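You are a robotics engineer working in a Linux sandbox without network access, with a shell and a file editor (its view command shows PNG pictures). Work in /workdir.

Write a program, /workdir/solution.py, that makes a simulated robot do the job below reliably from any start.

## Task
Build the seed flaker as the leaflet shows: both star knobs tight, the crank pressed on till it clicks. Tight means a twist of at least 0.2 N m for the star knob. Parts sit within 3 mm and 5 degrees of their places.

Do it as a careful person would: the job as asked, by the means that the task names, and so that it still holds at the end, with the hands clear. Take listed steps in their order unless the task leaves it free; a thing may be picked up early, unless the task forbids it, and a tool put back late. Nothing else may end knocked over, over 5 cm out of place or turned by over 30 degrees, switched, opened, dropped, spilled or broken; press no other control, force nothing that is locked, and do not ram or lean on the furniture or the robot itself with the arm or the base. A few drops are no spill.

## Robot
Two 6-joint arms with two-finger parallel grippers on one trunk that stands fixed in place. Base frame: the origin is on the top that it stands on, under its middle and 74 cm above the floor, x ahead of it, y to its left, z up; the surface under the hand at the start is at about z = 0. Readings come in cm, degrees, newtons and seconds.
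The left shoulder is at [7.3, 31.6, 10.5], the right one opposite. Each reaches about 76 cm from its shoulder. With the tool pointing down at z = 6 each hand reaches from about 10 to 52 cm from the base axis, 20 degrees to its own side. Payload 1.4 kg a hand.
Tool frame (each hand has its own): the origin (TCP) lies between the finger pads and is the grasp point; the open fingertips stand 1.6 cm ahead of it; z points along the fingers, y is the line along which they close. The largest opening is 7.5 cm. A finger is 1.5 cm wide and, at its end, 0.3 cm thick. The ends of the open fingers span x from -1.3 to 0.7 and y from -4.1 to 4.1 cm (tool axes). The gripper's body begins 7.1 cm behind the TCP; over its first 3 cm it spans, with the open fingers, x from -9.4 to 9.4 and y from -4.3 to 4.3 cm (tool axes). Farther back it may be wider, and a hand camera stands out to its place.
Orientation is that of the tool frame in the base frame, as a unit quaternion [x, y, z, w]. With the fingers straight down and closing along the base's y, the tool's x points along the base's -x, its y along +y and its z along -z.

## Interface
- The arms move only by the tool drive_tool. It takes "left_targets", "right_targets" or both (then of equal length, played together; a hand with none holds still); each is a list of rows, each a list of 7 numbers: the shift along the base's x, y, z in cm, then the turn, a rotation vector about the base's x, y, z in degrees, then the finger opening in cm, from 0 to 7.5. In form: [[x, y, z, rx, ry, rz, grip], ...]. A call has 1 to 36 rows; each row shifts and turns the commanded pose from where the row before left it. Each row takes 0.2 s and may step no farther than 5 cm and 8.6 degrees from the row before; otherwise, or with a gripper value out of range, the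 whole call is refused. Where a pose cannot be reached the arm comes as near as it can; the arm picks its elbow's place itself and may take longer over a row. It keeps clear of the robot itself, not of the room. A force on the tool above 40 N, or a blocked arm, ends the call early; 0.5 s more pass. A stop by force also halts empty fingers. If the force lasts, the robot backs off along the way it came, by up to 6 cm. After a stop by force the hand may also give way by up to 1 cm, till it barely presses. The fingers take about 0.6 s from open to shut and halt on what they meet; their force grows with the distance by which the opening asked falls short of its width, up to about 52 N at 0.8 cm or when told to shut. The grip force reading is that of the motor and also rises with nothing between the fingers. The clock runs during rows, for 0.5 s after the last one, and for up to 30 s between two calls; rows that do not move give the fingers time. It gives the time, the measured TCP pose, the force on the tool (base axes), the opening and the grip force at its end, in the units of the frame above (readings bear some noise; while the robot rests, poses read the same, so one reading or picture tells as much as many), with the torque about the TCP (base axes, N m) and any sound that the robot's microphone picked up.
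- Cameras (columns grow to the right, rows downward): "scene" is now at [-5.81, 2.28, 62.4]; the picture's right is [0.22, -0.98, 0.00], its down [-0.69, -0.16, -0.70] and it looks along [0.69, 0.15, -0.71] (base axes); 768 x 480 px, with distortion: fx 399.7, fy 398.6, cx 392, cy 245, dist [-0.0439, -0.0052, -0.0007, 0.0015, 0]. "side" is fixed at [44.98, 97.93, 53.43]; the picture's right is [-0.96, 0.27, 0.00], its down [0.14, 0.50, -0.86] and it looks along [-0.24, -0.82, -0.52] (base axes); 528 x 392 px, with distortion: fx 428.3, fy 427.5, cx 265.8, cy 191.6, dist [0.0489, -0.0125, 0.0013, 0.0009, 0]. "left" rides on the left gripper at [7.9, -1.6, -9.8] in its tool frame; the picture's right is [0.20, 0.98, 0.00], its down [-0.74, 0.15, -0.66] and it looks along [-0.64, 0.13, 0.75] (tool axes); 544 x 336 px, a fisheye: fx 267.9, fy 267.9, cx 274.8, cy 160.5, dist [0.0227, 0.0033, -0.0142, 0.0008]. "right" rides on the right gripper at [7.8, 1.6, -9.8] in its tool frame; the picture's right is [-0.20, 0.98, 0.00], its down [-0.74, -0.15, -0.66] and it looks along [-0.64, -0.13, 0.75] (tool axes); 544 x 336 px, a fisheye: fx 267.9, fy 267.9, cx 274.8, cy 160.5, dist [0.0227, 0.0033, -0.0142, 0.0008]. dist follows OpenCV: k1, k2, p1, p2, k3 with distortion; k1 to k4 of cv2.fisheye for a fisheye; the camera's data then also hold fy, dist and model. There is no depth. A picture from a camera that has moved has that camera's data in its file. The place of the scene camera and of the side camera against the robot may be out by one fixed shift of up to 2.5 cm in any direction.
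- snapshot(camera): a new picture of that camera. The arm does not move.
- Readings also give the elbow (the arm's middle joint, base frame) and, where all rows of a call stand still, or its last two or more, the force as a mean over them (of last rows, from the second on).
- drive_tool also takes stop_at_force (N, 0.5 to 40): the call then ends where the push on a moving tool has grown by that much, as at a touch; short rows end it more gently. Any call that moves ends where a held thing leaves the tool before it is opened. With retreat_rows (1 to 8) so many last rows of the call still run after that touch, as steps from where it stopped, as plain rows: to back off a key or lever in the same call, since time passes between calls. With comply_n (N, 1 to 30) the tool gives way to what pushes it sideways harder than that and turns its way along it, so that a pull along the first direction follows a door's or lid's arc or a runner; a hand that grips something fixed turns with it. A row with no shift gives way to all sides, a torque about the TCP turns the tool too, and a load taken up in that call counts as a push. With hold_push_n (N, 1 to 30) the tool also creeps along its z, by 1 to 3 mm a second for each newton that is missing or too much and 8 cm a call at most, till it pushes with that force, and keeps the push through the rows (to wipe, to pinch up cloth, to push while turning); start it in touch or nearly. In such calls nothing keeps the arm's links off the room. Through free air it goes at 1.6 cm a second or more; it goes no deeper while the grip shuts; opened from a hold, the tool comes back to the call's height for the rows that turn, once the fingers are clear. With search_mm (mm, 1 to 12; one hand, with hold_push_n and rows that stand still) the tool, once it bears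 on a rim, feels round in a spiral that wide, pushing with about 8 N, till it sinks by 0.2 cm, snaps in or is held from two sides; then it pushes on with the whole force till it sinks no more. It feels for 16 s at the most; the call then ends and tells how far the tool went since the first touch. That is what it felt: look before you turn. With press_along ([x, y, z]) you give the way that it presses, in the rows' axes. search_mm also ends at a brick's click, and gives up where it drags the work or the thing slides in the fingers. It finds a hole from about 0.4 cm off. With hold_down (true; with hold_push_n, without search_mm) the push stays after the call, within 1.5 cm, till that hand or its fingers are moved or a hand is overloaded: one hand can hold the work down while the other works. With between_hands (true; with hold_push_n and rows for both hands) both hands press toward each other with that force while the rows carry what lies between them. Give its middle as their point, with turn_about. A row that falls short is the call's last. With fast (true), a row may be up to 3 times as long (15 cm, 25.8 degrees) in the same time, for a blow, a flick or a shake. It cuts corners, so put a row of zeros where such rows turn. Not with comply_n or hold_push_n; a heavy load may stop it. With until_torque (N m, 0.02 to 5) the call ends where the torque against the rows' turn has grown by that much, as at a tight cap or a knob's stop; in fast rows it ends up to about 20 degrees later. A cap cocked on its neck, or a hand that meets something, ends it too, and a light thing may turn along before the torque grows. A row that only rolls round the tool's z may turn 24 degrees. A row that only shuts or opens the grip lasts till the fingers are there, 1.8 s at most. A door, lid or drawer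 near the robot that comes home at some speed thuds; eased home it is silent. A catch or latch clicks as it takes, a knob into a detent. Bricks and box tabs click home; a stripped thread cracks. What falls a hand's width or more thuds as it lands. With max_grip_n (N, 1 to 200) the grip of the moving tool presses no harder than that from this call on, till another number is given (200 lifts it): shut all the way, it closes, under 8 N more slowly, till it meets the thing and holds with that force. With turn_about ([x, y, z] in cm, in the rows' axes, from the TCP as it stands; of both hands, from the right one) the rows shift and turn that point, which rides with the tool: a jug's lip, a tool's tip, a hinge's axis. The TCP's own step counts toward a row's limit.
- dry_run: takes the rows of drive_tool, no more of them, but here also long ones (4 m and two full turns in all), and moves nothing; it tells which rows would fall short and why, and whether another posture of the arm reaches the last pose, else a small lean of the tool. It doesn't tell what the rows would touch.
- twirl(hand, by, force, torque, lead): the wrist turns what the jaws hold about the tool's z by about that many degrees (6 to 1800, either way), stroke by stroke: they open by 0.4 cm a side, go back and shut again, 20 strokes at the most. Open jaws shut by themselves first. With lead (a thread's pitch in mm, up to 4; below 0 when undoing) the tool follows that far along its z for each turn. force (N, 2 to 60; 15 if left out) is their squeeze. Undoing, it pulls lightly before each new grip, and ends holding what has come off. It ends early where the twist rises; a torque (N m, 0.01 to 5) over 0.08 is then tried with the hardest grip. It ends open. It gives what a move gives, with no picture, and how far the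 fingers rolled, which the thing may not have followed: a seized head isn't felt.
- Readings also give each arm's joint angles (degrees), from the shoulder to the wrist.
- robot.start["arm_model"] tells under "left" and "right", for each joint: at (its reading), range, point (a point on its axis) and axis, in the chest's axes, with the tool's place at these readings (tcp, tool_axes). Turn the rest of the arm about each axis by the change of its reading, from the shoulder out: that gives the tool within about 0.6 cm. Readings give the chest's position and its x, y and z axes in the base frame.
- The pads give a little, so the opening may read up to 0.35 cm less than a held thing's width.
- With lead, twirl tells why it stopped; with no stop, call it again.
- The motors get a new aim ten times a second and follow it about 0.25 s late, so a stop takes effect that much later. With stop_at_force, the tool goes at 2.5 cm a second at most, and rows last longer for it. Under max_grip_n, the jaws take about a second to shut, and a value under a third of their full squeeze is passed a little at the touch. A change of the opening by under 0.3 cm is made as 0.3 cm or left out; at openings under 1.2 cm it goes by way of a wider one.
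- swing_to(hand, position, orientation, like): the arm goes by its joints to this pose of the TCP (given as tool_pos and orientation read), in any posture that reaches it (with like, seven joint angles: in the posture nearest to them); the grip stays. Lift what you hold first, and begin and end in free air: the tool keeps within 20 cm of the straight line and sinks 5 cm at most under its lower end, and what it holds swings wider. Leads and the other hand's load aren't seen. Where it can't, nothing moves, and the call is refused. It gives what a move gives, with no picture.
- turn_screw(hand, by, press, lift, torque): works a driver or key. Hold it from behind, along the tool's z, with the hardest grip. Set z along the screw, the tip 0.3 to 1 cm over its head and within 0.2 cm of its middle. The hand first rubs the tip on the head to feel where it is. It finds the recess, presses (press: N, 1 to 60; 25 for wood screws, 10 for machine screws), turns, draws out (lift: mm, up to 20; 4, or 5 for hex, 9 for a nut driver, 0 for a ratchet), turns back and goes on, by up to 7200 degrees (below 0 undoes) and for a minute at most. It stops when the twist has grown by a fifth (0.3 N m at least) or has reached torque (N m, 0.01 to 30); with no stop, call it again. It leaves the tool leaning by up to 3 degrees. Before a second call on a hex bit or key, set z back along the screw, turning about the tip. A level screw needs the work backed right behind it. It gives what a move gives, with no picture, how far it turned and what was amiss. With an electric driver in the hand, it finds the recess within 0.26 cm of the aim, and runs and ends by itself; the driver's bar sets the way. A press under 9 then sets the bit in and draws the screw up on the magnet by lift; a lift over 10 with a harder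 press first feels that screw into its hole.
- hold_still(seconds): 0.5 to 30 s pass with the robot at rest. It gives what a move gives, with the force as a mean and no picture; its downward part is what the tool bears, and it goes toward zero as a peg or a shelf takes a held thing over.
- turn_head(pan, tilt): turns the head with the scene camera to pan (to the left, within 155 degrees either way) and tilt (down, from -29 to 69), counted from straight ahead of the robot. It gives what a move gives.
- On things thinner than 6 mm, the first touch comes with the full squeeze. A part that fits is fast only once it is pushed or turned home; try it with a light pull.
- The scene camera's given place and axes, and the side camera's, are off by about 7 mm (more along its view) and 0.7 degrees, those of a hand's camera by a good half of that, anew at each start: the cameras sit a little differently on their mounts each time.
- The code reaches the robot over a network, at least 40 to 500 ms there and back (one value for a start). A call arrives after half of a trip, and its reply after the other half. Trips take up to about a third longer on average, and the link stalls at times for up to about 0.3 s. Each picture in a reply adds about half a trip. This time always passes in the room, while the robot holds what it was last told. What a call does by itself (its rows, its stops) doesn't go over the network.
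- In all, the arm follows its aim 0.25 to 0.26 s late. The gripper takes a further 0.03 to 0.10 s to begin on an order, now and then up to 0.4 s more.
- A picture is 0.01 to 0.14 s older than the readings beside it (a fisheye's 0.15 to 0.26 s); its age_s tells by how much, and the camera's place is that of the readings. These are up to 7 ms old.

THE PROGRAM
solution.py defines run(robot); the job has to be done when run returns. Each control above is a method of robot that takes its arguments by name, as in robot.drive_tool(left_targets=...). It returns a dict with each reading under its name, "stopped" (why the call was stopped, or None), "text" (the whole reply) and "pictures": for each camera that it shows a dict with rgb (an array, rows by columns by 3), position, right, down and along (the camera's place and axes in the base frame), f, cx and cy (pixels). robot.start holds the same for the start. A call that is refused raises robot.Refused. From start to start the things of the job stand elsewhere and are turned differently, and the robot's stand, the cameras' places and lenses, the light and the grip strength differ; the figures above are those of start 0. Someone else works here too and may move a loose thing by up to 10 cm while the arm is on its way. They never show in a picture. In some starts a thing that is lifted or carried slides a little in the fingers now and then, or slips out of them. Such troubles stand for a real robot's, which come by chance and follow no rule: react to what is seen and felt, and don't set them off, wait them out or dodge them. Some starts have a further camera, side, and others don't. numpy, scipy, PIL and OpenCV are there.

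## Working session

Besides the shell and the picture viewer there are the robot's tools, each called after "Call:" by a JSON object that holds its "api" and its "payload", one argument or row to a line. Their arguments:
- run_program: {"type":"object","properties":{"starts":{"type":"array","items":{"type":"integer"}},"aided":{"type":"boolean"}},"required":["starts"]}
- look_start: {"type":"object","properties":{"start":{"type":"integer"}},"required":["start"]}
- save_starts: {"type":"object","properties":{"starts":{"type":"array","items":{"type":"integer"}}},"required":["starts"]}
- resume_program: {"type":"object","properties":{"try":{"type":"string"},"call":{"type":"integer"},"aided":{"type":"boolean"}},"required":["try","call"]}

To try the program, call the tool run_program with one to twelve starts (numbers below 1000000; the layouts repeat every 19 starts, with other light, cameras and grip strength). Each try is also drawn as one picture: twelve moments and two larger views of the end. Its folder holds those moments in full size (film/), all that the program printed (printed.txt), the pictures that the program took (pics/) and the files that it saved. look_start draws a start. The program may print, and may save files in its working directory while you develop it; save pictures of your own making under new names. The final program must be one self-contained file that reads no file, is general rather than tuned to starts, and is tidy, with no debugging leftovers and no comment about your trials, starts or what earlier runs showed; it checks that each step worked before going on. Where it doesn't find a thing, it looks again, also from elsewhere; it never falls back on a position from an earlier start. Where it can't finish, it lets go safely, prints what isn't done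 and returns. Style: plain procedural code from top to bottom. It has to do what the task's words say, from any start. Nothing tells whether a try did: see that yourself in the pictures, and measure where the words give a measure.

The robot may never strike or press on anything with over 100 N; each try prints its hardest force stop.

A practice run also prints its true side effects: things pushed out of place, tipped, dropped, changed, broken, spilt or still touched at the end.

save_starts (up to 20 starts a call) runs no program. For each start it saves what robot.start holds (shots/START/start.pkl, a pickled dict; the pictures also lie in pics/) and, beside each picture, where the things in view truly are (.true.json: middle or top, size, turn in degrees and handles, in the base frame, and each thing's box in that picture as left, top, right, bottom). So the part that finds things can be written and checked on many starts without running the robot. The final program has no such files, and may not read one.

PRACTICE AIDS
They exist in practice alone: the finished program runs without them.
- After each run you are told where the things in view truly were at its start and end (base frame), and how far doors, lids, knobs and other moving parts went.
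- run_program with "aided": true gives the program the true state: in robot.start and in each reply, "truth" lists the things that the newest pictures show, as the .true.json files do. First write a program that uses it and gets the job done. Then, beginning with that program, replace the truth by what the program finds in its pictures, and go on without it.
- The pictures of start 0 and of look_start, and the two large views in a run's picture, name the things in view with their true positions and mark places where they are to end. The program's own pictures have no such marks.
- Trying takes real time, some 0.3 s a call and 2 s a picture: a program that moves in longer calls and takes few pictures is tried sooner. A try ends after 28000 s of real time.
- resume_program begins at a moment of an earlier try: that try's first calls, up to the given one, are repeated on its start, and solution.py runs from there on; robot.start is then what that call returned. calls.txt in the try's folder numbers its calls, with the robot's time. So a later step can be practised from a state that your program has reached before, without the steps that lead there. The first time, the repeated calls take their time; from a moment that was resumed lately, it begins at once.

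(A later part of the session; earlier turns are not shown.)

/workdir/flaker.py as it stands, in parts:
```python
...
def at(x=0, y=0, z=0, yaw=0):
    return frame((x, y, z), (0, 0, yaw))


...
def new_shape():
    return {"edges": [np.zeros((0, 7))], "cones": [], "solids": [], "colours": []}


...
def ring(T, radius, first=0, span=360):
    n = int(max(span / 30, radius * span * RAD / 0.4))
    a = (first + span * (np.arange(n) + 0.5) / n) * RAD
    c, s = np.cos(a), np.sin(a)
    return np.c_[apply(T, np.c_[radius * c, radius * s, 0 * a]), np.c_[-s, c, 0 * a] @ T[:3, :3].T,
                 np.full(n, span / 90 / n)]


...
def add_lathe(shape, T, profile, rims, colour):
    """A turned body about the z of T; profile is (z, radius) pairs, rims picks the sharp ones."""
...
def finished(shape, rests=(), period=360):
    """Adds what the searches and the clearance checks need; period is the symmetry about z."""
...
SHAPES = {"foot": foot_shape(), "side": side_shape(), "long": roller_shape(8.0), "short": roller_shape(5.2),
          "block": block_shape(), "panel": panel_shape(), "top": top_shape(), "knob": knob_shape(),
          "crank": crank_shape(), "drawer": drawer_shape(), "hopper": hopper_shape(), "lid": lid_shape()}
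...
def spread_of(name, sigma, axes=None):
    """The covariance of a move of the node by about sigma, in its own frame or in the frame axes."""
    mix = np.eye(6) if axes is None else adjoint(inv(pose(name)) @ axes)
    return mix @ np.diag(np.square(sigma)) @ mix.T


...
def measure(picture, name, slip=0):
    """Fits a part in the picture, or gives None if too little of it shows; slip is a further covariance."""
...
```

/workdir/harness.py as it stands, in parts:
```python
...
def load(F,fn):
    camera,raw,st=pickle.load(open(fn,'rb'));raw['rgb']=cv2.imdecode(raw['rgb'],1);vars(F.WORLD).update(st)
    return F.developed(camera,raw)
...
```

```bash
cd /workdir; cat src/80_handling.py
```

```text
# ---------------------------------------------------------------------------------------- handling

def must(stopped, doing):
    if stopped:
        raise Trouble(f"the arm was stopped while {doing}: {stopped}")


def glance(hand, names):
    picture = take(hand)
    track_fingers(picture)
    return track_all(picture, names)


def is_held(hand):
    """Whether the part is still between the fingers; if it has slid there, its new pose is taken in."""
    arm = WORLD.arms[hand]
    if abs(arm.width - arm.grasp.width) > max(0.6, 0.3 * arm.grasp.width) or arm.width < 0.05:
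        return False
    picture = take(hand)
    for _ in range(3):
        loosen(arm.holds, *slip_of(arm.holds))
        if track(picture, arm.holds):
            return True
    return arm.width > 0.25


def move_to(hand, tool):
    """Settles the tool at a pose, by a planned way unless it is close by."""
    goal = reach(hand, tool)
    if sweep(hand, WORLD.arms[hand].q, goal) < 2.5:
        settle(hand, goal)
    else:
        travel(hand, goal, exact=True)


def go_straight(hand, tool, step=0.8, **options):
    """Moves the tool along a line and eases it in; tells why it stopped, or None."""
    path = [WORLD.arms[hand].q] + straight(hand, pose(hand), tool, step)
    return play(hand, path[1:-1] + [path[-1] + (path[-2] - path[-1]) * share for share in (0.5, 0.2, 0.06, 0, 0)], **options)


def pick(hand, name, grasp):
    """Closes the hand on the part."""
    arm, shape = WORLD.arms[hand], shape_of(name)
    arm.grip = min(7.5, grasp.width + grasp.spare + 1.5)
    height = apply(pose(name), shape["points"])[:, 2].max() - (pose(name) @ grasp.T)[2, 3] + 2.8
    for _ in range(4):
        move_to(hand, at(z=height) @ pose(name) @ grasp.T)
        if not glance(hand, [name])[name]:
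            WORLD.found.discard(name)
            raise Trouble(f"the {name} isn't where it was")
        error = twist_of(inv(at(z=height) @ pose(name) @ grasp.T) @ pose(hand))
        log("over", name, error)
        if norm(error / (0.4, 0.2, 0.4, 3, 3, 2)) < 1:
            break
    arm.grip = min(7.5, grasp.width + grasp.spare)
    must(go_straight(hand, pose(name) @ grasp.T), f"reaching for the {name}")
    error = twist_of(inv(pose(name) @ grasp.T) @ pose(hand))
    width = set_grip(hand, 0)
    log("at", name, error, width)
    if not grasp.width - 0.6 < width < grasp.width + 0.4:
        raise Trouble(f"the fingers didn't close well on the {name}")
    pads = pose(hand) @ at(z=1)
    hand_over(name, hand)
    loosen(name, (0.1, 0.3, 0.1, 2, 1.5, 2.5), pads)
    across = adjoint(inv(grasp.T @ at(z=1)))
    learn(name, hand, inv(grasp.T), across.T @ np.diag([0, 150, 0, 2, 0, 2.0]) @ across)
    arm.holds, arm.grasp, arm.empty_lag = name, grasp, arm.lag


def lift(hand, name, grasp):
    pick(hand, name, grasp)
    must(shift(hand, 3.2 * UP), f"lifting the {name}")


def let_go(hand, name, parent, spare):
    arm = WORLD.arms[hand]
    set_grip(hand, arm.width + spare + 0.15)
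    hand_over(name, parent)
    arm.holds = None
    loosen(name, (0.08, 0.08, 0.1, 1, 1, 1))
    path = straight(hand, pose(hand), retreat(pose(hand), 3.2) @ pose(hand), 0.7)
    must(play(hand, path), f"leaving the {name}")
    arm.lag = arm.empty_lag


def set_down(hand, name, spot):
    """Stands the part on the top at that pose."""
    move_to(hand, at(z=1.5) @ spot @ inv(relative(name, hand)))
    glance(hand, [name])
    move_to(hand, at(z=0.8) @ spot @ inv(relative(name, hand)))
    must(go_straight(hand, at(z=-0.4) @ spot @ inv(relative(name, hand))), f"setting down the {name}")
    log("set down", name, twist_of(inv(spot) @ pose(name)))
    rest = at(*(pose(name) @ inv(spot) @ level(spot))[:2, 3], spot[2, 3], yaw_of(pose(name) @ inv(spot))) @ frame(turn=spot[:3, :3])
    let_go(hand, name, None, 1.5)
    set_node(name, None, rest, RESTING + SLIDING * 0.25, level(rest))


def free_spots(name):
    """Poses in which the part could stand free on the top or in a tray, those between the arms first."""
    shape, rest = shape_of(name), shape_of(name)["rests"][-1]
    radius = norm(apply(rest, shape["points"])[:, :2] - apply(rest, shape["middle"])[:2], axis=1).max()
    rim = np.array([heading(angle) for angle in CLOCK]) * (radius + 1)
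    points = corners(np.arange(14, 44, 2), np.arange(-30, 50, 2), [0])
    for point in sorted(points, key=lambda point: norm(point[:2] - (22, 0))):
        floors = floor_under(np.vstack([point + rim, point + rim * 0.5]))
        if (np.ptp(floors) == 0 and all(norm(rack[:2] - point[:2]) > radius + 4.5 for rack in WORLD.racks)
                and all(distance_to(shape_of(part), apply(inv(pose(part)), [point + UP * 1.5]))[0] > radius + 2.5
                        for part in WORLD.found - {name})):
            yield [at(*point[:2], floors[0], yaw) @ rest @ frame(-shape["middle"] * (1, 1, 0))
                   for yaw in (range(0, 360, 45) if shape["period"] else [0])]


def fetch(name, goals):
    """Takes the part so that it can go to one of the goals, after changing grip on the top if need be."""
    if name not in WORLD.found:
        look_for(name)
    for _ in range(3):
        twins = [part for part in sorted(WORLD.found - set(WORLD.seats)) if kind_of(part) == kind_of(name)]
        for twin in sorted(twins, key=lambda part: norm(middle_of(part) - middle_of("foot"))):
            WORLD.nodes[name], WORLD.nodes[twin] = WORLD.nodes[twin], WORLD.nodes[name]
            for hand, grasp, i in carries(name, pose(name), goals):
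                lift(hand, name, grasp)
                return hand, i
            WORLD.nodes[name], WORLD.nodes[twin] = WORLD.nodes[twin], WORLD.nodes[name]
        for spots, _ in zip(free_spots(name), range(12)):
            spots = [spot for spot in spots if any(carries(name, spot, goals))]
            way = next(carries(name, pose(name), [[spot, at(z=3) @ spot] for spot in spots]), None)
            if way:
                lift(way[0], name, way[1])
                set_down(way[0], name, spots[way[2]])
                break
        else:
            break
    raise Trouble(f"no hand can bring the {name} to its place")


def watch(hand, name, seat, aside):
    """Moves the other hand to where its camera sees the held part and its place."""
    spot, observer = PLACES[name], other(hand)
    hold, shape = inv(relative(name, hand)), shape_of(name)
    stages = [motors_for(hand, outward(name, out) @ seat_pose(name, seat) @ hold) for out in (spot.short, spot.entry + 1.5)]
    mouth = apply(outward(name, spot.entry) @ seat_pose(name, seat), spot.feelers)
    groups = []
    for part in [name] + spot.holders:
        points = apply(pose(part), outline(shape_of(part), 30 * UP)[:, :3])
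        groups.append(points[np.argsort(norm(points[:, None] - mouth, axis=2).min(1))[:80:2]])
    _, bodies, balls = robot_screens(observer)
    covers = bodies + part_screens(), balls
    q = viewpoint(observer, groups, surroundings(observer, other_at=[WORLD.arms[hand].q] + [q for q in stages if q is not None]),
                  aside, (22, 37), covers, 200)
    if q is not None and norm(q - WORLD.arms[observer].q) > 1:
        WORLD.arms[observer].grip = 7.5
        travel(observer, q)
    aside.append(pose(observer + " eye")[:3, 3])


def site_parts(name):
    return {"foot", *PLACES[name].holders, name} | ({"side 1", "side 2", "top"} & set(WORLD.seats))


def entry_stroke(hand, name, seat):
    """The motor angles at which the held part just meets its place, and their change per cm of going in.

    Downward, the shoulder or the elbow does it alone, so that the other joints stay as they are.
    """
    spot, hold = PLACES[name], inv(relative(name, hand))
    target = outward(name, spot.entry) @ seat_pose(name, seat)
    q = reach(hand, target @ hold)
    if not spot.way[2]:
        return q, q - reach(hand, outward(name, 1) @ target @ hold)
    _, points, axes = chain(WORLD.arms[hand], q + WORLD.arms[hand].errors[:6])
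    speeds = np.cross(axes, apply(target, spot.feelers.mean(0)) - points)[:4] * RAD
    inward = speeds @ outward(name, -1)[:3, 3]
    joint = np.argmax(np.abs(inward) / norm(speeds, axis=1) + 0.1 * np.abs(inward))
    return q, np.eye(6)[joint] / inward[joint]


def offsets(hand, name, seat, q):
    """How far the feelers would be out of the seat at these motor angles, and how far aside."""
    spot, back = PLACES[name], inv(pose("foot"))
    errors = (apply(back @ true_tool(hand, q) @ relative(name, hand), spot.feelers)
              - apply(back @ seat_pose(name, seat), spot.feelers))
    out = errors @ spot.way
    return out.mean(), errors - out[:, None] * spot.way


def line_up(hand, name, seat):
    """Settles just before the place until one stroke would take the part in; gives that stroke.

    The joints that pitch and those that swing settle anew only while their share of the error is too large.
    """
    spot, arm, moving = PLACES[name], WORLD.arms[hand], np.ones(6)
    for attempt in range(9):
        q, stroke = entry_stroke(hand, name, seat)
        settle(hand, q - stroke * spot.hover, moving=moving, back=BACK_OFF if spot.way[2] else -stroke - np.sign(stroke))
        if attempt == 0:
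            for camera in HANDS:
                log(glance(camera, site_parts(name)))
            q, stroke = entry_stroke(hand, name, seat)
        out = offsets(hand, name, seat, arm.q)[0] - spot.entry
        entry = arm.q + stroke * out
        errors = [np.abs(offsets(hand, name, seat, np.where(group, entry, q))[1]).max() for group in (1, PITCH, 1 - PITCH)]
        log("line", name, "%.2f" % out, offsets(hand, name, seat, entry)[1].mean(0) * 10, np.multiply(errors, 10), moving)
        limit = spot.slack * (0.9 + 0.08 * attempt)
        if errors[0] < limit or out > spot.hover + 0.9:
            break
        bad = np.array(errors[1:]) >= min(0.75 * limit, max(errors[1:]))
        moving = np.where(PITCH, bad[0] or out < 0.08, bad[1]) | (not spot.way[2])
    return stroke * (out + 0.7) * (errors[0] < 0.25)


def come_near(hand, name, seat):
    """Settles in free air before the place; a part that goes in level comes level, and a little high."""
    if PLACES[name].way[2]:
        return move_to(hand, outward(name, PLACES[name].entry + 1.5) @ seat_pose(name, seat) @ inv(relative(name, hand)))
    q, stroke = entry_stroke(hand, name, at(z=1.3) @ seat)
    travel(hand, q - stroke * 2)
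    settle(hand, q - stroke, back=-stroke - np.sign(stroke))


def enter(hand, name, seat):
    """Brings the held part to its place and starts it in."""
    spot, arm = PLACES[name], WORLD.arms[hand]
    come_near(hand, name, seat)
    seen = glance(hand, site_parts(name))
    if not seen[name] and not is_held(hand):
        raise Trouble(f"the {name} has slipped out")
    if seen["foot"] is False and not any(seen[part] for part in set(WORLD.seats) & set(seen)):
        WORLD.found.discard("foot")
        raise Trouble("the foot isn't where it was")
    lag = arm.lag
    aside = [] if spot.way[2] else [pose(hand + " eye")[:3, 3], (outward(name, 30) @ seat_pose(name, seat))[:3, 3]]
    for attempt in range(6):
        watch(hand, name, seat, aside)
        log(glance(other(hand), site_parts(name)))
        if attempt == 0:
            watch(hand, name, seat, aside)
        stroke = line_up(hand, name, seat)
        start = arm.planned.copy()
        must(play(hand, [start + stroke * share for share in (0.2, 0.4, 0.6, 0.8, 1, 1)]), f"putting in the {name}")
        out, across = offsets(hand, name, seat, arm.q)
        log("entered", name, "%.2f" % (spot.entry - out), across.mean(0) * 10, np.sqrt(np.diag(doubt(name, spot.holders[0]))) * 10)
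        if stroke.any() and spot.entry - out > spot.bite:
            return
        log(glance(other(hand), site_parts(name)))
        arm.lag = lag
        must(shift(hand, outward(name, 1.2)[:3, 3]), f"drawing back the {name}")
        loosen(name, (0.04, 0.04, 0.04, 0.5, 0.5, 0.5))
    raise Trouble(f"the {name} doesn't go in")


def push_home(hand, name, seat):
    """Pushes a part that was let go along its way in, with shut fingers."""
    hold = WORLD.arms[hand].grasp.T
    tips = at(z=shape_of(name)["points"][:, 2].max() - (hold @ at(z=1.55))[2, 3]) @ hold
    if name == "drawer":
        tips = at(0, -2.5, 1.3) @ turned(x=20) @ frame(turn=hold[:3, :3]) @ at(z=-1.55)
    set_grip(hand, 0)
    move_to(hand, outward(name, 2) @ pose(name) @ tips)
    must(go_straight(hand, outward(name, -0.8) @ seat_pose(name, seat) @ tips, 0.35), f"pushing in the {name}")
    log("pushed", twist_of(inv(seat_pose(name, seat) @ tips) @ pose(hand)))
    must(shift(hand, outward(name, 3)[:3, 3] + UP), f"leaving the {name}")


def stands_out(hand, name, seat):
    """How far a part that was let go in its seat is seen to stand out of it."""
    set_node(name, "foot", inv(pose("foot")) @ seat_pose(name, seat), (0.05, 0.05, 0.05, 0.3, 0.3, 0.5))
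    loosen("foot", SLIDING * 0.03)
    seen = [glance(camera, site_parts(name))[name] for camera in HANDS]
    places = [pose(camera + " eye")[:3, 3] for camera in HANDS]
    while not any(seen) and len(seen) < 4:
        picture = go_and_look(hand, [apply(pose(name), shape_of(name)["edges"][::3, :3])], places, (16, 28))
        seen.append(picture and track_all(picture, site_parts(name))[name])
        places.append(pose(hand + " eye")[:3, 3])
    log("seated", name, seen, twist_of(inv(seat_pose(name, seat)) @ pose(name)), twist_of(inv(seat) @ relative(name, "foot")))
    if False in seen and not any(seen):
        WORLD.found.discard(name)
        raise Trouble(f"the {name} has left its place")
    return (pose(name) - seat_pose(name, seat))[:3, 3] @ outward(name, 1)[:3, 3]


def check_seat(hand, name, seat):
    """Makes sure that a part sits home."""
    for attempt in range(3):
        if attempt:
            push_home(hand, name, seat)
        if stands_out(hand, name, seat) < 0.22 + 0.04 * attempt:
            WORLD.seats[name] = seat
            return
    raise Trouble(f"the {name} doesn't sit right")


def put(hand, name, seat):
    """Puts the held part into its seat and lets go."""
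    spot, arm = PLACES[name], WORLD.arms[hand]
    enter(hand, name, seat)
    for beyond in (0.4, 1.0):
        goal = outward(name, spot.short or -beyond) @ seat_pose(name, seat) @ inv(relative(name, hand))
        must(go_straight(hand, goal, 0.5), f"putting in the {name}")
        if offsets(hand, name, seat, arm.q)[0] > 1.6 * spot.short + 0.2:
            loosen(name, (0.1, 0.1, 0.2, 1, 1, 1))
            for camera in HANDS:
                glance(camera, site_parts(name))
        out, across = offsets(hand, name, seat, arm.q)
        log("home", name, "%.2f" % out, across.mean(0) * 10)
        if out < 1.6 * spot.short + 0.2:
            let_go(hand, name, "foot", spot.spare)
            return check_seat(hand, name, seat)
    raise Trouble(f"the {name} sticks on its way in")
```

```bash
cd /workdir; cat src/85_foot.py src/86_knob.py src/87_crank.py src/90_job.py; cat harness.py; cat full mk lg
```

```text
# ---------------------------------------------------------------------------- the steps of their own

def site_pose():
    """Where the foot is to stand: near the right tray, and well within the reach of the left arm."""
    base = WORLD.arms["left"].points[0] * (1, 1, 0)
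    for margin, angle in product((3, 2.5, 2, 1), range(-40, 20)):
        site = at(*(base + 28 * heading(angle)), angle - 54)
        if not floor_under(apply(site, corners(*(np.linspace(-h - margin, h + margin, 8) for h in (7.5, 6)), [0]))).any():
            return site
    raise Trouble("there is no room between the trays")


def slides(site):
    """The ways in which the left hand can slide the foot towards the site, by way of the middle of the gap."""
    now = at(*pose("foot")[:2, 3], 0, yaw_of(pose("foot")))
    lane = corners([site[0, 3]], np.arange(-10, 60.0), [0])
    left, right = WORLD.trays
    lane = lane[(floor_under(lane) == 0) & (lane[:, 1] < left.T[1, 3]) & (lane[:, 1] > right.T[1, 3])].mean(0)
    miss, around = wrapped(yaw_of(site) - yaw_of(now)), surroundings("left", ["foot"], [])
    for short in range(0, 180, 30):
        for turn, grasp in product((miss, miss - 360 * np.sign(miss)), GRASPS["foot"]):
            turn -= np.sign(turn) * short
            stops = [at(*lane, yaw_of(now) + turn * share) for share in np.linspace(0, 1, 5)] if abs(turn) > 15 else []
            stops = [now] + stops + ([] if short else [site])
            qs = [motors_for("left", stop @ grasp.T) for stop in stops]
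            if (all(joint_margin("left", q) > 8 and clearance("left", q, around, 7.5) > 0.8 for q in qs)
                    and np.abs(np.diff(qs, axis=0)).max() < 100):
                yield grasp, stops[1:]


def slide_foot():
    """The foot is too heavy to carry: the fingers hold it by its slots, take off some weight and slide it."""
    site = site_pose()
    for _ in range(4):
        if "foot" not in WORLD.found:
            look_for("foot")
        if norm(twist_of(inv(site) @ pose("foot")) / (2.5, 2.5, 9, 9, 9, 8)) < 1:
            WORLD.seats["foot"] = at()
            return
        grasp, stops = next(slides(site), (None, None))
        if grasp is None:
            break
        pick("left", "foot", grasp)
        tools = [at(z=1.6) @ stop @ inv(relative("foot", "left")) for stop in [pose("foot")] + stops]
        for _ in range(3):
            path = [q for A, B in zip(tools, tools[1:]) for q in straight("left", A, B, 1.2)]
            must(play("left", path + path[-1:]), "sliding the foot")
            log("slid", twist_of(inv(stops[-1]) @ pose("foot")))
            miss = (stops[-1] - pose("foot"))[:3, 3] * (1, 1, 0)
            if norm(miss) < 1.2:
                break
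            tools = [tools[-1], frame(miss * min(0.8, 2 / norm(miss))) @ tools[-1]]
        for _ in range(2):
            must(play("left", [WORLD.arms["left"].q] * 2), "sliding the foot")
        let_go("left", "foot", None, 1.0)
        set_node("foot", None, at(*pose("foot")[:2, 3], 0, yaw_of(pose("foot"))), RESTING + SLIDING * 0.3)
        log(glance("left", ["foot"]))
    raise Trouble("the foot can't be brought into reach")
def swivel(hand, axis, hold, start, end, **options):
    """Turns the tool about the z of axis, from one angle to another; hold is the tool's pose at zero."""
    path = [motors_for(hand, axis @ at(yaw=angle) @ hold) for angle in np.linspace(start, end, int(abs(end - start) / 7) + 2)]
    if min(joint_margin(hand, q) for q in path) < -3:
        raise Trouble(f"the {hand} arm can't turn that far")
    return play(hand, path + path[-1:], **options)


def holds_fast(hand, pull):
    """Whether the held part stays behind when the tool is told to draw back by so much."""
    arm = WORLD.arms[hand]
    q, before = arm.q, pose(hand)[:3, 3]
    must(shift(hand, pull, 0.3), "trying a part")
    share = (pose(hand)[:3, 3] - before) @ pull / (pull @ pull)
    log("pull", share)
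    if share < 0.45:
        must(play(hand, [q, q]), "trying a part")
    return share < 0.45


def start_thread(hand, name, seat):
    """Sets the held knob on its stud and turns it under a light push until the thread has caught."""
    caught = False
    for _ in range(7):
        if not caught:
            enter(hand, name, seat)
            axis, hold = seat_pose(name, seat) @ at(z=0.25), inv(relative(name, hand))
        cocked = swivel(hand, axis, hold, 0, -STROKE, until_torque=0.35)
        if cocked:
            must(swivel(hand, axis, hold, yaw_of(inv(axis) @ pose(hand) @ inv(hold)), 10), "turning back")
        caught = holds_fast(hand, 0.8 * UP)
        if caught and not cocked:
            return
    raise Trouble(f"the {name} doesn't go on its stud")


def screw_on(hand, name, seat):
    """Runs the held knob down its stud, stroke by stroke, and tightens it to well over the twist asked for."""
    hold, height, idle = WORLD.arms[hand].grasp.T, 0.58, [0.05]
    if WORLD.arms[hand].holds:
        start_thread(hand, name, seat)
        hand_over(name, "foot")
        WORLD.arms[hand].holds, WORLD.threaded[name] = None, (hand, seat)
    else:
        WORLD.arms[hand].grip, height = 3.6, 0.3
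        move_to(hand, at(z=3.5) @ seat_pose(name, seat) @ hold)
        glance(hand, site_parts(name))
        must(go_straight(hand, at(z=height) @ seat_pose(name, seat) @ hold), f"reaching for the {name}")
    for stroke in range(36):
        set_grip(hand, 3.6)
        axis = seat_pose(name, seat)
        must(swivel(hand, axis @ at(z=height), hold, yaw_of(inv(axis) @ pose(hand) @ inv(hold)), 0), "turning back")
        if stroke < 2 or stroke % 5 == 0:
            set_node(name, "foot", seat @ at(z=height), (0.1, 0.1, 0.12, 1, 1, 0))
            if not glance(hand, site_parts(name))[name]:
                loosen(name, *slip_of(name))
                if not glance(other(hand), site_parts(name))[name] and not glance(hand, [name])[name]:
                    del WORLD.threaded[name]
                    WORLD.found.discard(name)
                    raise Trouble(f"the {name} has left its stud")
            axis = seat_pose(name, seat)
            height = max(0, (inv(axis) @ pose(name))[2, 3])
        if abs(set_grip(hand, 0) - 2.55) > 0.35:
            raise Trouble(f"the fingers didn't close well on the {name}")
        stopped = swivel(hand, axis @ at(z=height - 0.05), hold, 0, -STROKE, until_torque=0.25)
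        height, twists = max(0, height - THREAD * STROKE / 360), [0]
        idle += [] if stopped else [WORLD.reply[hand + "_wrist_torque"][2]]
        log("stroke", stroke, "%.2f" % height, WORLD.reply[hand + "_wrist_torque"], stopped)
        for angle in np.arange(yaw_of(inv(axis) @ pose(hand) @ inv(hold)), -STROKE, -4) if stopped else ():
            must(swivel(hand, axis @ at(z=height), hold, angle, angle - 4), f"tightening the {name}")
            twists.append(WORLD.reply[hand + "_wrist_torque"][2] - np.median(idle))
            log("twist", "%.0f %.2f" % (angle, twists[-1]))
            if min(twists[-2:]) > TIGHT:
                let_go(hand, name, "foot", PLACES[name].spare)
                return check_seat(hand, name, seat)
    raise Trouble(f"the {name} doesn't get tight")
def press(hand, name, seat, force):
    """Aims the soft arm so that the held part presses along its way in with that force."""
    arm = WORLD.arms[hand]
    T = outward(name, offsets(hand, name, seat, arm.q)[0] - 0.2 * np.sign(force)) @ seat_pose(name, seat)
    q = reach(hand, T @ inv(relative(name, hand)))
    _, points, axes = chain(arm, q + arm.errors[:6])
    q = q + np.cross(axes, T[:3, 3] - points) @ outward(name, -force / 100)[:3, 3] / STIFFNESS
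    must(play(hand, [(q + arm.planned) / 2, q, q, q]), f"pressing on the {name}")
    log("push", force, "%.2f" % offsets(hand, name, seat, arm.q)[0], offsets(hand, name, seat, arm.q)[1])
    return any(sound in str(WORLD.reply.get("heard")) for sound in ("snap", "click"))


def press_on(hand, name, seat):
    """Slides the held crank on to its shaft and presses ever harder until it clicks."""
    for _ in range(3):
        enter(hand, name, seat)
        clicked = any(press(hand, name, seat, force) for force in (0, 1, 2, 3, 5, 8, 11, 13, 15, 17, 19, 21, 23, 25))
        for force in (8, 2, 0, -2, 0):
            press(hand, name, seat, force)
        if clicked and offsets(hand, name, seat, WORLD.arms[hand].q)[0] < 0.7:
            break
        must(shift(hand, outward(name, 3)[:3, 3], 0.5), f"drawing off the {name}")
    else:
        raise Trouble(f"the {name} doesn't click")
    let_go(hand, name, "foot", PLACES[name].spare)
    WORLD.robot.hold_still(seconds=3)
    picture, merits = take(hand), {}
    for turn in range(0, 360, 15):
        set_node(name, "foot", seat @ turned(x=turn), (0.1, 0.1, 0.1, 7, 1, 1))
        merits[turn] = evidence(picture, name)[0]
    log({k: round(v, 1) for k, v in merits.items()})
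    WORLD.seats[name] = seat @ turned(x=max(merits, key=merits.get))
    set_node(name, "foot", WORLD.seats[name], (0.1, 0.1, 0.1, 7, 1, 1))


def slide_in(hand, name, seat):
    """Starts the drawer in, then pushes it home by its knob with shut fingers."""
    spot = PLACES[name]
    enter(hand, name, at(z=0.2) @ seat)
    goal = outward(name, spot.short) @ seat_pose(name, at(z=0.1) @ seat) @ inv(relative(name, hand))
    must(go_straight(hand, goal, 0.5), f"putting in the {name}")
    log("home", name, offsets(hand, name, seat, WORLD.arms[hand].q))
    let_go(hand, name, "foot", spot.spare)
    log(glance(hand, site_parts(name)))
    push_home(hand, name, seat)
    check_seat(hand, name, seat)
# ----------------------------------------------------------------------------------------- the job

ORDER = ("side 1", "side 2", "short roller", "long roller", "block 1", "block 2", "block 3", "block 4",
         "panel 1", "panel 2", "top", "knob 1", "knob 2", "crank", "drawer", "hopper", "lid")


def put_aside(hand):
    """Stands what the hand holds on a free spot."""
    name, hold = WORLD.arms[hand].holds, inv(relative(WORLD.arms[hand].holds, hand))
    for spots in free_spots(name):
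        for spot in spots:
            if ease(hand, [spot @ hold, at(z=3) @ spot @ hold]) > 0 and clearance(
                    hand, motors_for(hand, spot @ hold), surroundings(hand, other_at=[]), 7.5) > 0.1:
                return set_down(hand, name, spot)
    raise Trouble(f"there is no spot for the {name}")


def held_for(name):
    """The hand that already holds the part and a seat that it can reach so, or None."""
    for hand in (hand for hand in HANDS if WORLD.arms[hand].holds == name):
        hold = inv(relative(name, hand))
        comfort = [ease(hand, [T @ hold for T in goal]) for goal in seat_goals(name)]
        if max(comfort) > 0:
            return hand, int(np.argmax(comfort))
        put_aside(hand)
    return None


def fit(name):
    if "foot" not in WORLD.found:
        look_for("foot")
    if name in WORLD.threaded:
        hand, seat = WORLD.threaded[name]
    else:
        hand, i = held_for(name) or fetch(name, seat_goals(name))
        seat = PLACES[name].seats[i]
    WORLD.arms[hand].seat = seat
    {"knob": screw_on, "crank": press_on, "drawer": slide_in}.get(kind_of(name), put)(hand, name, seat)


def recover():
    """Draws the hands clear after a mishap, and finds out whether they still hold their parts."""
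    WORLD.unknown.pop("search", None)
    for hand in HANDS:
        arm = WORLD.arms[hand]
        name, away = arm.holds, 3 * UP
        if name == "foot":
            let_go(hand, name, None, 1.0)
        elif name and not is_held(hand):
            hand_over(name, None)
            WORLD.found.discard(name)
            arm.holds, arm.lag = None, arm.empty_lag
        elif name:
            out, across = offsets(hand, name, arm.seat, arm.q)
            if np.abs(across).max() < 1 and out < PLACES[name].entry + 1:
                away = outward(name, PLACES[name].entry + 1.5 - out)[:3, 3]
        if arm.holds is None and arm.grip == 0:
            set_grip(hand, arm.width + 1.2)
        if clearance(hand, arm.q, surroundings(hand), load=load_of(hand)) < 1:
            shift(hand, away, 0.6)
    for hand in HANDS:
        if WORLD.arms[hand].holds is None:
            park(hand)


def persist(step, *arguments, tries=6):
    """Does a step, and tries it again after a mishap."""
    for attempt in range(tries):
        try:
            if attempt:
                recover()
            return step(*arguments)
        except (Trouble, WORLD.robot.Refused) as trouble:
            log("TROUBLE", trouble)
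            if attempt == tries - 1:
                raise Trouble(trouble) from None


def clear_away():
    for hand in HANDS:
        if WORLD.arms[hand].holds:
            put_aside(hand)
    for hand in HANDS:
        park(hand)


def run(robot):
    begin(robot)
    try:
        persist(survey, tries=3)
        persist(slide_foot)
        for name in ORDER:
            persist(fit, name)
    except Trouble as trouble:
        print(f"Gave up: {trouble}. Not fitted: {', '.join(name for name in ORDER if name not in WORLD.seats)}.")
    try:
        persist(clear_away, tries=3)
    except Trouble as trouble:
        print(f"The hands are not clear: {trouble}.")
"""Development wrapper: logs calls and pictures, keeps checkpoints."""
import sys,os,pickle,time,copy
sys.path.insert(0,'/workdir')
import numpy as np, cv2
np.set_printoptions(precision=2,suppress=True,linewidth=170)
class Spy:
    def __init__(s,robot,F,n0=0):
        s.r=robot;s.start=robot.start;s.Refused=robot.Refused;s.n=n0;s.F=F;s.log=open('log.txt','w');s.t0=time.time();s.tr=0;s.rec=[]
    def __getattr__(s,k):
        def f(**a):
            t=time.time();o=getattr(s.r,k)(**a);s.n+=1;s.tr+=time.time()-t
            if k=='drive_tool':
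                W=s.F.WORLD;s.rec.append((s.n,{h:(s.F.joints_for(W.arms[h],W.arms[h].aim),s.F.joints_for(W.arms[h],s.F.read_tool(o,h)),W.arms[h].holds,o[h+'_wrist_force'],o[h+'_wrist_torque']) for h in('left','right') if h+'_targets' in a},sys._getframe(3).f_code.co_name));pickle.dump(s.rec,open('rec.pkl','wb'))
            if k=='dry_run': pass
            elif k=='snapshot':
                s.say('pic',a['camera'])
            else:
                hs=[h for h in('left','right') if h+'_targets' in a or a.get('hand')==h]
                s.say(k,{x:(len(y) if 'targets' in x else y) for x,y in a.items()},'t=%.0f'%o['time'],*[(o[h+'_tool_pos'],o[h+'_wrist_force'],o[h+'_grip_width']) for h in hs],o['stopped'] or '',
                      {x:y for x,y in o.items() if not x.startswith(('left_','right_','chest','head')) and 'allow a turn' not in x and x not in('time','stopped','text','pictures','truth')} or '')
            return o
        return f
    def say(s,*a): print(s.n,*a,file=s.log,flush=True)
def state(F): return {k:v for k,v in vars(F.WORLD).items() if k not in('robot','reply')}
def attach(robot,F,resume=None,keep=True):
    n0=0
    if resume:
        n0,st=pickle.load(open(resume,'rb'))
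    spy=Spy(robot,F,n0);os.makedirs('st',exist_ok=True)
    dev=F.developed
    def developed(camera,raw):
        p=dev(camera,raw);p.n=spy.n
        if keep: pickle.dump((camera,{**raw,'rgb':cv2.imencode('.png',raw['rgb'])[1]},state(F)),open('st/%04d.pkl'%spy.n,'wb'))
        return p
    F.developed=developed
    me=F.measure
    def measure(p,name,slip=0):
        f=me(p,name,slip)
        if f is not None and sys._getframe(1).f_code.co_name=='track':
            spy.say('   ',name,'wide' if np.ndim(slip) else '','q%.2f c%.2f s%.0f a%.0f'%(f.quality,f.colour,f.surprise,f.amount),'' if f.good else 'BAD')
        return f
    F.measure=measure
    def check(tag):
        pickle.dump((spy.n,state(F)),open('ck_%s.pkl'%tag.replace(' ','_'),'wb'));spy.say('CHECK',tag)
    spy.check=check;F.log=spy.say
    if resume:
        vars(F.WORLD).update(st,robot=spy)
    return spy
def load(F,fn):
    camera,raw,st=pickle.load(open(fn,'rb'));raw['rgb']=cv2.imdecode(raw['rgb'],1);vars(F.WORLD).update(st)
    return F.developed(camera,raw)
def full(robot,F,resume=None):
    """Runs the job with logs, and a checkpoint after each step and each mishap."""
    import traceback
    cv2.setNumThreads(1)
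    r=attach(robot,F,resume);per=F.persist;rec=F.recover;c0=time.process_time()
    def persist(step,*a,**k):
        if resume and (step is F.survey or (a and a[0] in F.WORLD.seats) or (step is F.slide_foot and 'foot' in F.WORLD.seats)): return
        per(step,*a,**k);r.check(a[0] if a else step.__name__)
        r.say('TIME wall %.0f robot %.0f cpu %.0f'%(time.time()-r.t0,r.tr,time.process_time()-c0))
    def recover():
        r.check('t%d'%r.n);rec()
    F.persist=persist;F.recover=recover
    if resume: F.begin=lambda r:None
    try: F.run(r)
    except Exception: print(traceback.format_exc()[-600:]);r.check('crash');r.say('TROUBLE crash',traceback.format_exc()[-300:].replace('\n',' '))
    print(r.n,'calls, wall %.0f cpu %.0f'%(time.time()-r.t0,time.process_time()-c0))
#!/bin/bash
# writes the logging full-run wrapper as solution.py, with a frozen copy of the code
cd /workdir; python3 build.py; mkdir -p frozen; n=f$(date +%H%M%S); cp flaker.py frozen/$n.py
cat > solution.py <<F
import os;os.environ.setdefault('OMP_NUM_THREADS','1');os.environ.setdefault('OPENBLAS_NUM_THREADS','1')
import sys;sys.path[:0]=['/workdir','/workdir/frozen']
import harness,$n as F
def run(robot): harness.full(robot,F)
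F
#!/bin/bash
# usage: mk run checkpoint 'code'  -> writes solution.py, prints the call number
cd /workdir; python3 build.py
d=$(ls -d runs/$1* | awk '{print length, $0}' | sort -n | head -1 | cut -d" " -f2)
cat > solution.py <<F
import sys;sys.path.insert(0,'/workdir')
import harness,flaker as F,dbg,time,pickle,traceback
from flaker import *
def run(robot):
    r=harness.attach(robot,F,resume='/workdir/$d/ck_$2.pkl')
    log=F.log
    def go(*names):
        for n in names: fit(n);r.check(n)
    try:
        $3
    except Exception: print(traceback.format_exc().replace('  File "/workdir/flaker.py", ','')[-400:])
F
python3 -c "import pickle,flaker;print('$d',pickle.load(open('$d/ck_$2.pkl','rb'))[0])"
#!/bin/bash
# usage: lg run [from] [to]
d=$(ls -d /workdir/runs/$1* | awk '{print length, $0}' | sort -n | head -1 | cut -d' ' -f2)
awk -v a=${2:-0} -v b=${3:-99999} '$1>=a && $1<=b' $d/log.txt | sed "s/drive_tool {'\(.\)[a-z]*_targets': /\1/;s/np.True_/Y/g;s/np.False_/N/g" | grep -v "^[0-9]* {" | awk '/^[0-9]+     /{printf " |%s", substr($0,index($0,$2));next}{printf "\n%s",$0}END{print ""}' | sed 's/  */ /g' | cut -c1-${W:-260}
```

View /workdir/start0/pics/000_scene.png

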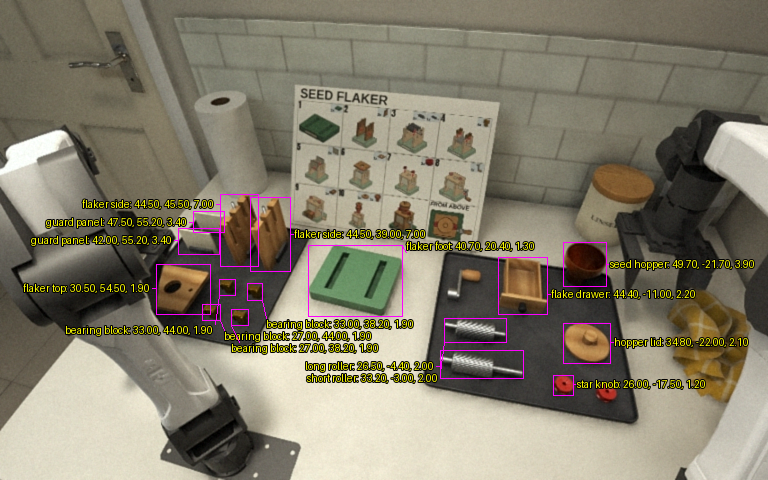

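```bash
cd /workdir; ls; ls runs | tail -12; cat ed.py t1.py t2.py show.py crop.py why.py
```

```text
__pycache__
ba.py
ba1.pkl
ba_f.py
ba_p.py
ba_q.py
ba_r.py
build.py
cal.py
crop.py
dbg.py
dev.py
dims_lin.pkl
dims_sq.pkl
ed.py
exp.py
fing.pkl
fing.py
flaker.py
frozen
full
geo.py
harness.py
kin.py
knobviews.pkl
leaf.py
lg
mk
models.py
mont.py
old
pics
plan_test.py
runs
shots
show.py
solution.py
src
start0
t1.py
t2.py
t3.py
t4.py
t5.py
t6.py
t7.py
t8.py
t9.py
v
vis.py
why.py
032_start0
033_start0
034_start1
034_start14
034_start17
034_start6
035_start1
035_start14
035_start17
035_start18
035_start6
035_start8
def sub(f,a,b):
    import glob
    f=glob.glob('src/%s*'%f)[0]
    s=open(f).read(); assert s.count(a)==1,(f,a,s.count(a)); open(f,'w').write(s.replace(a,b))
import harness,flaker as F,glob,dbg
from flaker import *
out=[]
for d in ('runs/035_start1','runs/035_start17','runs/035_start6','runs/026_start0','runs/031_start0','runs/033_start0'):
  for fn in sorted(glob.glob(d+'/st/*')):
    import pickle
    cam,raw,st=pickle.load(open(fn,'rb'));vars(WORLD).update(st)
    if cam=='scene': continue
    for k in ('knob 1','knob 2'):
        if k in WORLD.found and WORLD.nodes[k].parent not in HANDS:
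            E=pose(cam+' eye');v=E[:3,3]-middle_of(k);el=np.degrees(np.arcsin(v[2]/norm(v)))
            uv=to_pixels(raw,apply(inv(E),middle_of(k)))
            raw['rgb']=np.zeros((336,544,3))
            if in_view(raw,uv) and norm(v)<26:
                own,b,balls=robot_screens(cam)
                if unhidden(apply(pose(k),shape_of(k)['points']),E[:3,3],(own+b+part_screens([k]),balls)).mean()>.9: out.append((round(el),round(norm(v)),fn,k))
out.sort();print(len(out));print(out[:14])
sel=out[:8]+[o for o in out if o[1]<17][:7];ims=[]
for el,dist,fn,k in sel:
    p=harness.load(F,fn);u,v=to_pixels(p.lens,apply(inv(pose(p.eye)),middle_of(k)));h=int(268*2.3/dist);z=8
    raw=cv2.resize(dbg.bright(p.lens['rgb']),None,fx=z,fy=z,interpolation=cv2.INTER_CUBIC)
    im=cv2.rotate(cv2.resize(cv2.getRectSubPix(raw,(2*h*z,2*h*z),(float(u*z),float(v*z))),(360,360),interpolation=cv2.INTER_AREA),cv2.ROTATE_180)
    cv2.putText(im,'%d %d'%(el,dist),(5,20),0,.6,(0,255,0),2);ims.append(im)
ims+=[ims[0]*0]*(-len(ims)%5)
cv2.imwrite('v/show.jpg',np.vstack([np.hstack(ims[i:i+5]) for i in range(0,len(ims),5)]))
pickle.dump(out,open('knobviews.pkl','wb'))
import harness,flaker as F,pickle,sys,glob
from flaker import *
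from collections import defaultdict
D=defaultdict(list)
for d in sorted(glob.glob('runs/035*'))+glob.glob('runs/03[13]*'):
    ck=sorted(glob.glob(d+'/ck_*'))[0];n,st=pickle.load(open(ck,'rb'))
    rec=pickle.load(open(d+'/rec.pkl','rb'))
    for n,hs,fn in rec:
        for h,(qa,qr,holds,f,t) in hs.items():
            if fn=='settle':
                arm=st['arms'][h];T,p,a=chain(arm,qr)
                unit=np.cross(a,(T@at(z=1))[:3,3]-p)@(-UP/100)/STIFFNESS
                D[d,h,holds and kind_of(holds)].append(np.r_[qr-qa,unit])
for (d,h,k),v in D.items():
    if k is None: print(d,h,len(v),np.median(v,0)[:6],np.std(v,0)[:6])
for (d,h,k),v in D.items():
    if k and (d,h,None) in D:
        m=np.median(v,0);e=m[:6]-np.median(D[d,h,None],0)[:6]
        print(d[5:],h[0],k,len(v),e,m[6:],'%.1f'%(e@m[6:]/(m[6:]@m[6:])))
import sys,glob,harness,flaker as F,dbg,cv2,numpy as np
# show.py run n1 n2 ... [names]: overlays, with the state of the next saved picture when asked with +
run=sorted(glob.glob(f"runs/{sys.argv[1]}*"),key=len)[0];ims=[]
names=[a for a in sys.argv[2:] if not a.isdigit()]
for n in [a for a in sys.argv[2:] if a.isdigit()]:
    p=harness.load(F,f'{run}/st/{int(n):04d}.pkl')
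    raw=cv2.resize(dbg.bright(p.lens['rgb']),None,fx=1.5,fy=1.5,interpolation=cv2.INTER_CUBIC)
    if p.camera!='scene': raw=cv2.rotate(raw,cv2.ROTATE_180)
    if names and names[0]!='raw':
        F.WORLD.found|=set(names)
        for k in names: print(n,k,F.track(p,k))
    im=cv2.resize(dbg.overlay(p,None,3),(816,504),interpolation=cv2.INTER_AREA)
    ims.append(np.hstack([cv2.resize(raw,(816,504)),im]) if 'raw' not in names else cv2.resize(raw,(816,504)))
if 'raw' in names:
    ims+=[ims[0]*0]*(len(ims)%2);ims=[np.hstack(ims[i:i+2]) for i in range(0,len(ims),2)]
cv2.imwrite('v/show.jpg',np.vstack(ims))
import sys,glob,harness,flaker as F,dbg,cv2,numpy as np
# crop.py run part half_px n...: zoomed crops about a part's origin, raw above and overlay below
run=sorted(glob.glob(f"runs/{sys.argv[1]}*"),key=len)[0];part=sys.argv[2];h=int(sys.argv[3]);ims=[]
for n in sys.argv[4:]:
    p=harness.load(F,f'{run}/st/{int(n):04d}.pkl');z=4
    F.track_all(p,[k for k in F.WORLD.found if F.norm(F.middle_of(k)-F.middle_of(part))<12])
    u,v=F.to_pixels(p.lens,F.apply(F.inv(F.pose(p.eye)),F.pose(part)[:3,3]))
    raw=cv2.resize(dbg.bright(p.lens['rgb']),None,fx=z,fy=z,interpolation=cv2.INTER_CUBIC);ov=dbg.overlay(p,None,z)
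    if p.camera!='scene': ov=cv2.rotate(ov,cv2.ROTATE_180)
    c=[cv2.resize(cv2.getRectSubPix(i,(2*h*z,2*h*z),(float(u*z),float(v*z))),(400,400),interpolation=cv2.INTER_AREA) for i in (raw,ov)]
    ims.append(np.vstack([cv2.rotate(i,cv2.ROTATE_180) if p.camera!='scene' else i for i in c]))
cv2.imwrite('v/show.jpg',np.hstack(ims))
import harness,flaker as F,pickle,sys,glob
from flaker import *
def load(run,ck):
    d=sorted(glob.glob(f'runs/{run}*'),key=len)[0]
    n,st=pickle.load(open(f'{d}/ck_{ck}.pkl','rb'));vars(WORLD).update(st)
def why(name,start=None,goals=None):
    start=pose(name) if start is None else start;goals=goals or seat_goals(name);spare=PLACES[name].spare
    print(name,twist_of(start),'foot',twist_of(pose('foot')))
    for hand in HANDS:
        ar=surroundings(hand,[name],[]);rows=[]
        for g in GRASPS[kind_of(name)]:
            tool=start@g.T;q=motors_for(hand,tool);m=joint_margin(hand,q)
            c=clearance(hand,q,ar,g.width+g.spare) if m>0 else -9
            best=(-99,-9)
            for goal in goals:
                tools=[T@g.T for T in goal];mm=min(joint_margin(hand,motors_for(hand,t)) for t in tools+[retreat(tools[0],3)@tools[0]])
                if mm>0 and tools[0][2,2]<.1:
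                    cc=min(clearance(hand,motors_for(hand,t),ar,g.width+min(spare,g.spare)) for t in tools)
                    if (mm>3,cc)>(best[0]>3,best[1]): best=(mm,cc)
            rows.append('%.0f/%.2f>%.0f/%.2f'%(m,c,*best))
        print(hand,' '.join(rows[:24]))
if __name__=='__main__':
    load(sys.argv[1],sys.argv[2]);why(sys.argv[3])
```

```bash
cd /workdir; python3 t2.py 2>&1 | cut -c1-170 | head -70; cat > t3.py <<'E'
import harness,flaker as F,pickle
from flaker import *
views=pickle.load(open('knobviews.pkl','rb'))
sel=views[:12]+[o for o in views if o[1]<17][:12]
def mk(hub,hz,r,top=1.6,rims=(0,1)):
    s=new_shape()
    add_lathe(s,at(),[(0,hub),(hz,hub)],[0],None)
    add_lathe(s,at(),[(hz,r),(top,r)],rims,"red")
    s["edges"].append(ring(at(z=top),0.28));return finished(s,period=0)
old=SHAPES['knob']
cands={'old':old}
for hub,hz,r in [(.68,.45,1.3),(.68,.35,1.3),(.68,.55,1.3),(.68,.45,1.25),(.68,.45,1.35),(.6,.45,1.3),(.76,.45,1.3)]: cands[hub,hz,r]=mk(hub,hz,r)
res={k:[] for k in cands}
for el,d,fn,k in sel:
    p=harness.load(F,fn)
    for c,s in cands.items():
        SHAPES['knob']=s
        f=measure(p,k,spread_of(k,(.15,.15,.15,1,1,0)))
        res[c].append(f.quality if f else np.nan)
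for c,v in res.items(): print(c,np.nanmean(v[:12]).round(3),np.nanmean(v[12:]).round(3))
E
python3 t3.py
```

```text
runs/035_start1 left 23 [ 0.27 -0.51 -0.45  0.31  0.52  0.29] [0.26 0.7  0.79 0.53 0.59 0.5 ]
runs/035_start1 right 1 [ 0.11 -0.1  -0.43  0.16  0.28  0.31] [0. 0. 0. 0. 0. 0.]
runs/035_start14 left 8 [ 0.2  -0.83 -0.06  0.29  0.46  0.2 ] [0.39 0.34 0.43 0.27 0.39 0.38]
runs/035_start17 left 23 [ 0.25 -0.29 -0.56  0.48  0.53  0.47] [0.23 0.15 0.18 0.19 0.17 0.29]
runs/035_start18 left 7 [ 0.24 -0.67 -0.1   0.08  0.64  0.39] [0.18 0.11 0.35 0.34 0.17 0.14]
runs/035_start6 left 44 [ 0.56 -0.63 -0.94  0.96  0.56  0.54] [5.76 2.73 2.11 2.24 0.96 1.71]
runs/035_start8 left 8 [ 0.2  -0.52 -0.33  0.27  0.48  0.26] [0.1  0.14 0.18 0.13 0.14 0.15]
runs/033_start0 right 6 [ 0.01 -1.23  1.04 -0.62  0.05 -0.24] [0.27 0.48 0.75 0.84 0.51 0.32]
runs/033_start0 left 2 [ 0.88 -1.42 -0.59  0.88  1.29  1.56] [0.76 0.4  1.   1.22 0.83 0.77]
035_start1 l side 6 [0.12 0.3  0.28 0.08 0.05 0.21] [ 0.    0.18  0.2   0.15 -0.03  0.  ] 1.3
035_start1 l short 5 [-0.05  1.    0.67  0.87  0.27  0.07] [0.   0.19 0.21 0.27 0.07 0.02] 3.7
035_start1 l long 4 [ 0.13  0.96  0.79  2.1  -0.87  0.52] [ 0.    0.16  0.26  0.65 -0.26  0.12] 3.4
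035_start1 l block 22 [ 0.01  0.27 -0.02  0.16 -0.05  0.02] [ 0.    0.19  0.2   0.2  -0.09 -0.  ] 0.7
035_start1 l panel 7 [ 0.04  0.23 -0.37  0.68  0.24  0.09] [0.   0.16 0.22 0.35 0.19 0.01] 1.1
035_start1 l top 4 [-0.13  0.24 -0.03  0.37 -0.11  0.13] [ 0.    0.19  0.21  0.23 -0.1  -0.  ] 1.0
035_start1 l knob 22 [ 0.06  0.07 -0.68  0.74  0.01  1.65] [ 0.    0.2   0.2   0.19 -0.06 -0.  ] 0.1
035_start1 r knob 2 [-0.1  -0.5   0.46 -0.32 -0.31  0.05] [ 0.    0.23  0.19  0.13  0.02 -0.  ] -0.7
035_start14 l side 11 [-0.08  0.27  0.11  0.44 -0.13 -0.01] [ 0.    0.17  0.21  0.26 -0.09  0.  ] 1.3
035_start14 l short 4 [ 0.16  0.89  0.58  1.71 -0.83  0.45] [ 0.    0.19  0.23  0.38 -0.26  0.09] 3.9
035_start17 l side 9 [-0.02  0.02  0.59  0.15 -0.14 -0.24] [ 0.    0.18  0.23  0.4  -0.16  0.01] 0.8
035_start17 l short 6 [-0.21  0.86  0.88  2.06 -0.5   0.1 ] [ 0.    0.2   0.24  0.48 -0.11  0.08] 4.1
035_start17 l long 5 [-0.04  0.93  0.57  2.47 -0.96  0.1 ] [ 0.    0.18  0.26  0.64 -0.22  0.12] 3.7
035_start17 l block 13 [ 0.04  0.42 -0.24 -0.02 -0.08  0.05] [ 0.    0.2   0.2   0.17 -0.09  0.01] 0.3
035_start17 l panel 6 [ 0.27  0.23 -0.2  -0.22  0.33  0.37] [ 0.    0.19  0.21  0.25  0.35 -0.  ] 0.2
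035_start17 l top 4 [-0.05  0.23  0.44 -0.33 -0.28 -0.03] [ 0.    0.21  0.2   0.2  -0.12  0.01] 0.7
035_start17 l knob 26 [ 0.09 -0.15 -0.15 -0.05 -0.22  0.09] [ 0.    0.18  0.19  0.09 -0.04  0.01] -0.6
035_start18 l side 12 [ 0.2   0.36  0.11  0.01  0.08 -0.02] [ 0.    0.19  0.18 -0.    0.07 -0.  ] 1.3
035_start18 l short 130 [-0.53  0.09  0.96  0.77 -1.24 -0.43] [ 0.    0.2   0.22  0.33 -0.19  0.07] 2.9
035_start6 l side 13 [ 0.34  0.67 -0.08  0.08  0.17  0.28] [ 0.    0.16  0.18  0.03  0.03 -0.  ] 1.6
035_start6 l short 5 [ 0.2   1.03  0.88  1.31 -0.94  0.26] [ 0.    0.18  0.23  0.38 -0.22  0.08] 3.9
035_start6 l long 4 [ 0.53  1.    0.79  2.8  -0.54  0.66] [ 0.    0.16  0.27  0.71 -0.19  0.12] 3.9
035_start6 l block 22 [ 0.07  0.54 -0.35  0.21  0.04 -0.05] [0.   0.17 0.19 0.05 0.01 0.  ] 0.6
035_start6 l panel 11 [-0.16  0.54 -0.48 -0.03 -0.13 -0.34] [0.   0.2  0.19 0.16 0.08 0.01] -0.0
035_start6 l top 3 [-0.03  0.88 -0.8   0.28 -0.2  -0.23] [ 0.    0.19  0.21  0.23 -0.08  0.  ] 0.6
035_start6 l knob 10 [ 0.35  0.64 -0.83  0.48  0.17  0.18] [0.   0.16 0.19 0.07 0.   0.  ] -0.3
035_start8 l side 8 [-0.02  0.16  0.21  0.08 -0.11 -0.05] [ 0.    0.17  0.19  0.11  0.04 -0.01] 0.9
035_start8 l short 3 [0.24 0.66 0.83 0.67 0.54 0.21] [0.   0.19 0.21 0.27 0.1  0.02] 3.3
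035_start8 l long 6 [ 0.35  0.9   0.82  3.23 -0.47  0.73] [ 0.    0.17  0.28  0.79 -0.14  0.12] 4.0
035_start8 l block 1 [-14.63  -7.01   8.16  -6.14  -2.53 -18.37] [ 0.    0.17  0.2   0.21 -0.   -0.  ] -6.9
033_start0 r drawer 5 [0.46 0.82 0.43 0.43 0.39 0.61] [ 0.    0.29  0.23  0.47  0.14 -0.01] 1.5
033_start0 r hopper 21 [ 0.23  0.02  1.42  0.69 -0.15  0.36] [ 0.    0.35  0.25  0.67 -0.1  -0.01] 1.3
033_start0 l lid 6 [-0.97  1.18  0.45 -0.47 -0.93 -0.91] [0.   0.19 0.26 0.75 0.1  0.02] -0.2
old 0.84 0.745
(0.68, 0.45, 1.3) 0.787 0.764
(0.68, 0.35, 1.3) 0.736 0.719
(0.68, 0.55, 1.3) 0.782 0.809
(0.68, 0.45, 1.25) 0.775 0.736
(0.68, 0.45, 1.35) 0.791 0.789
(0.6, 0.45, 1.3) 0.79 0.765
(0.76, 0.45, 1.3) 0.785 0.769
```

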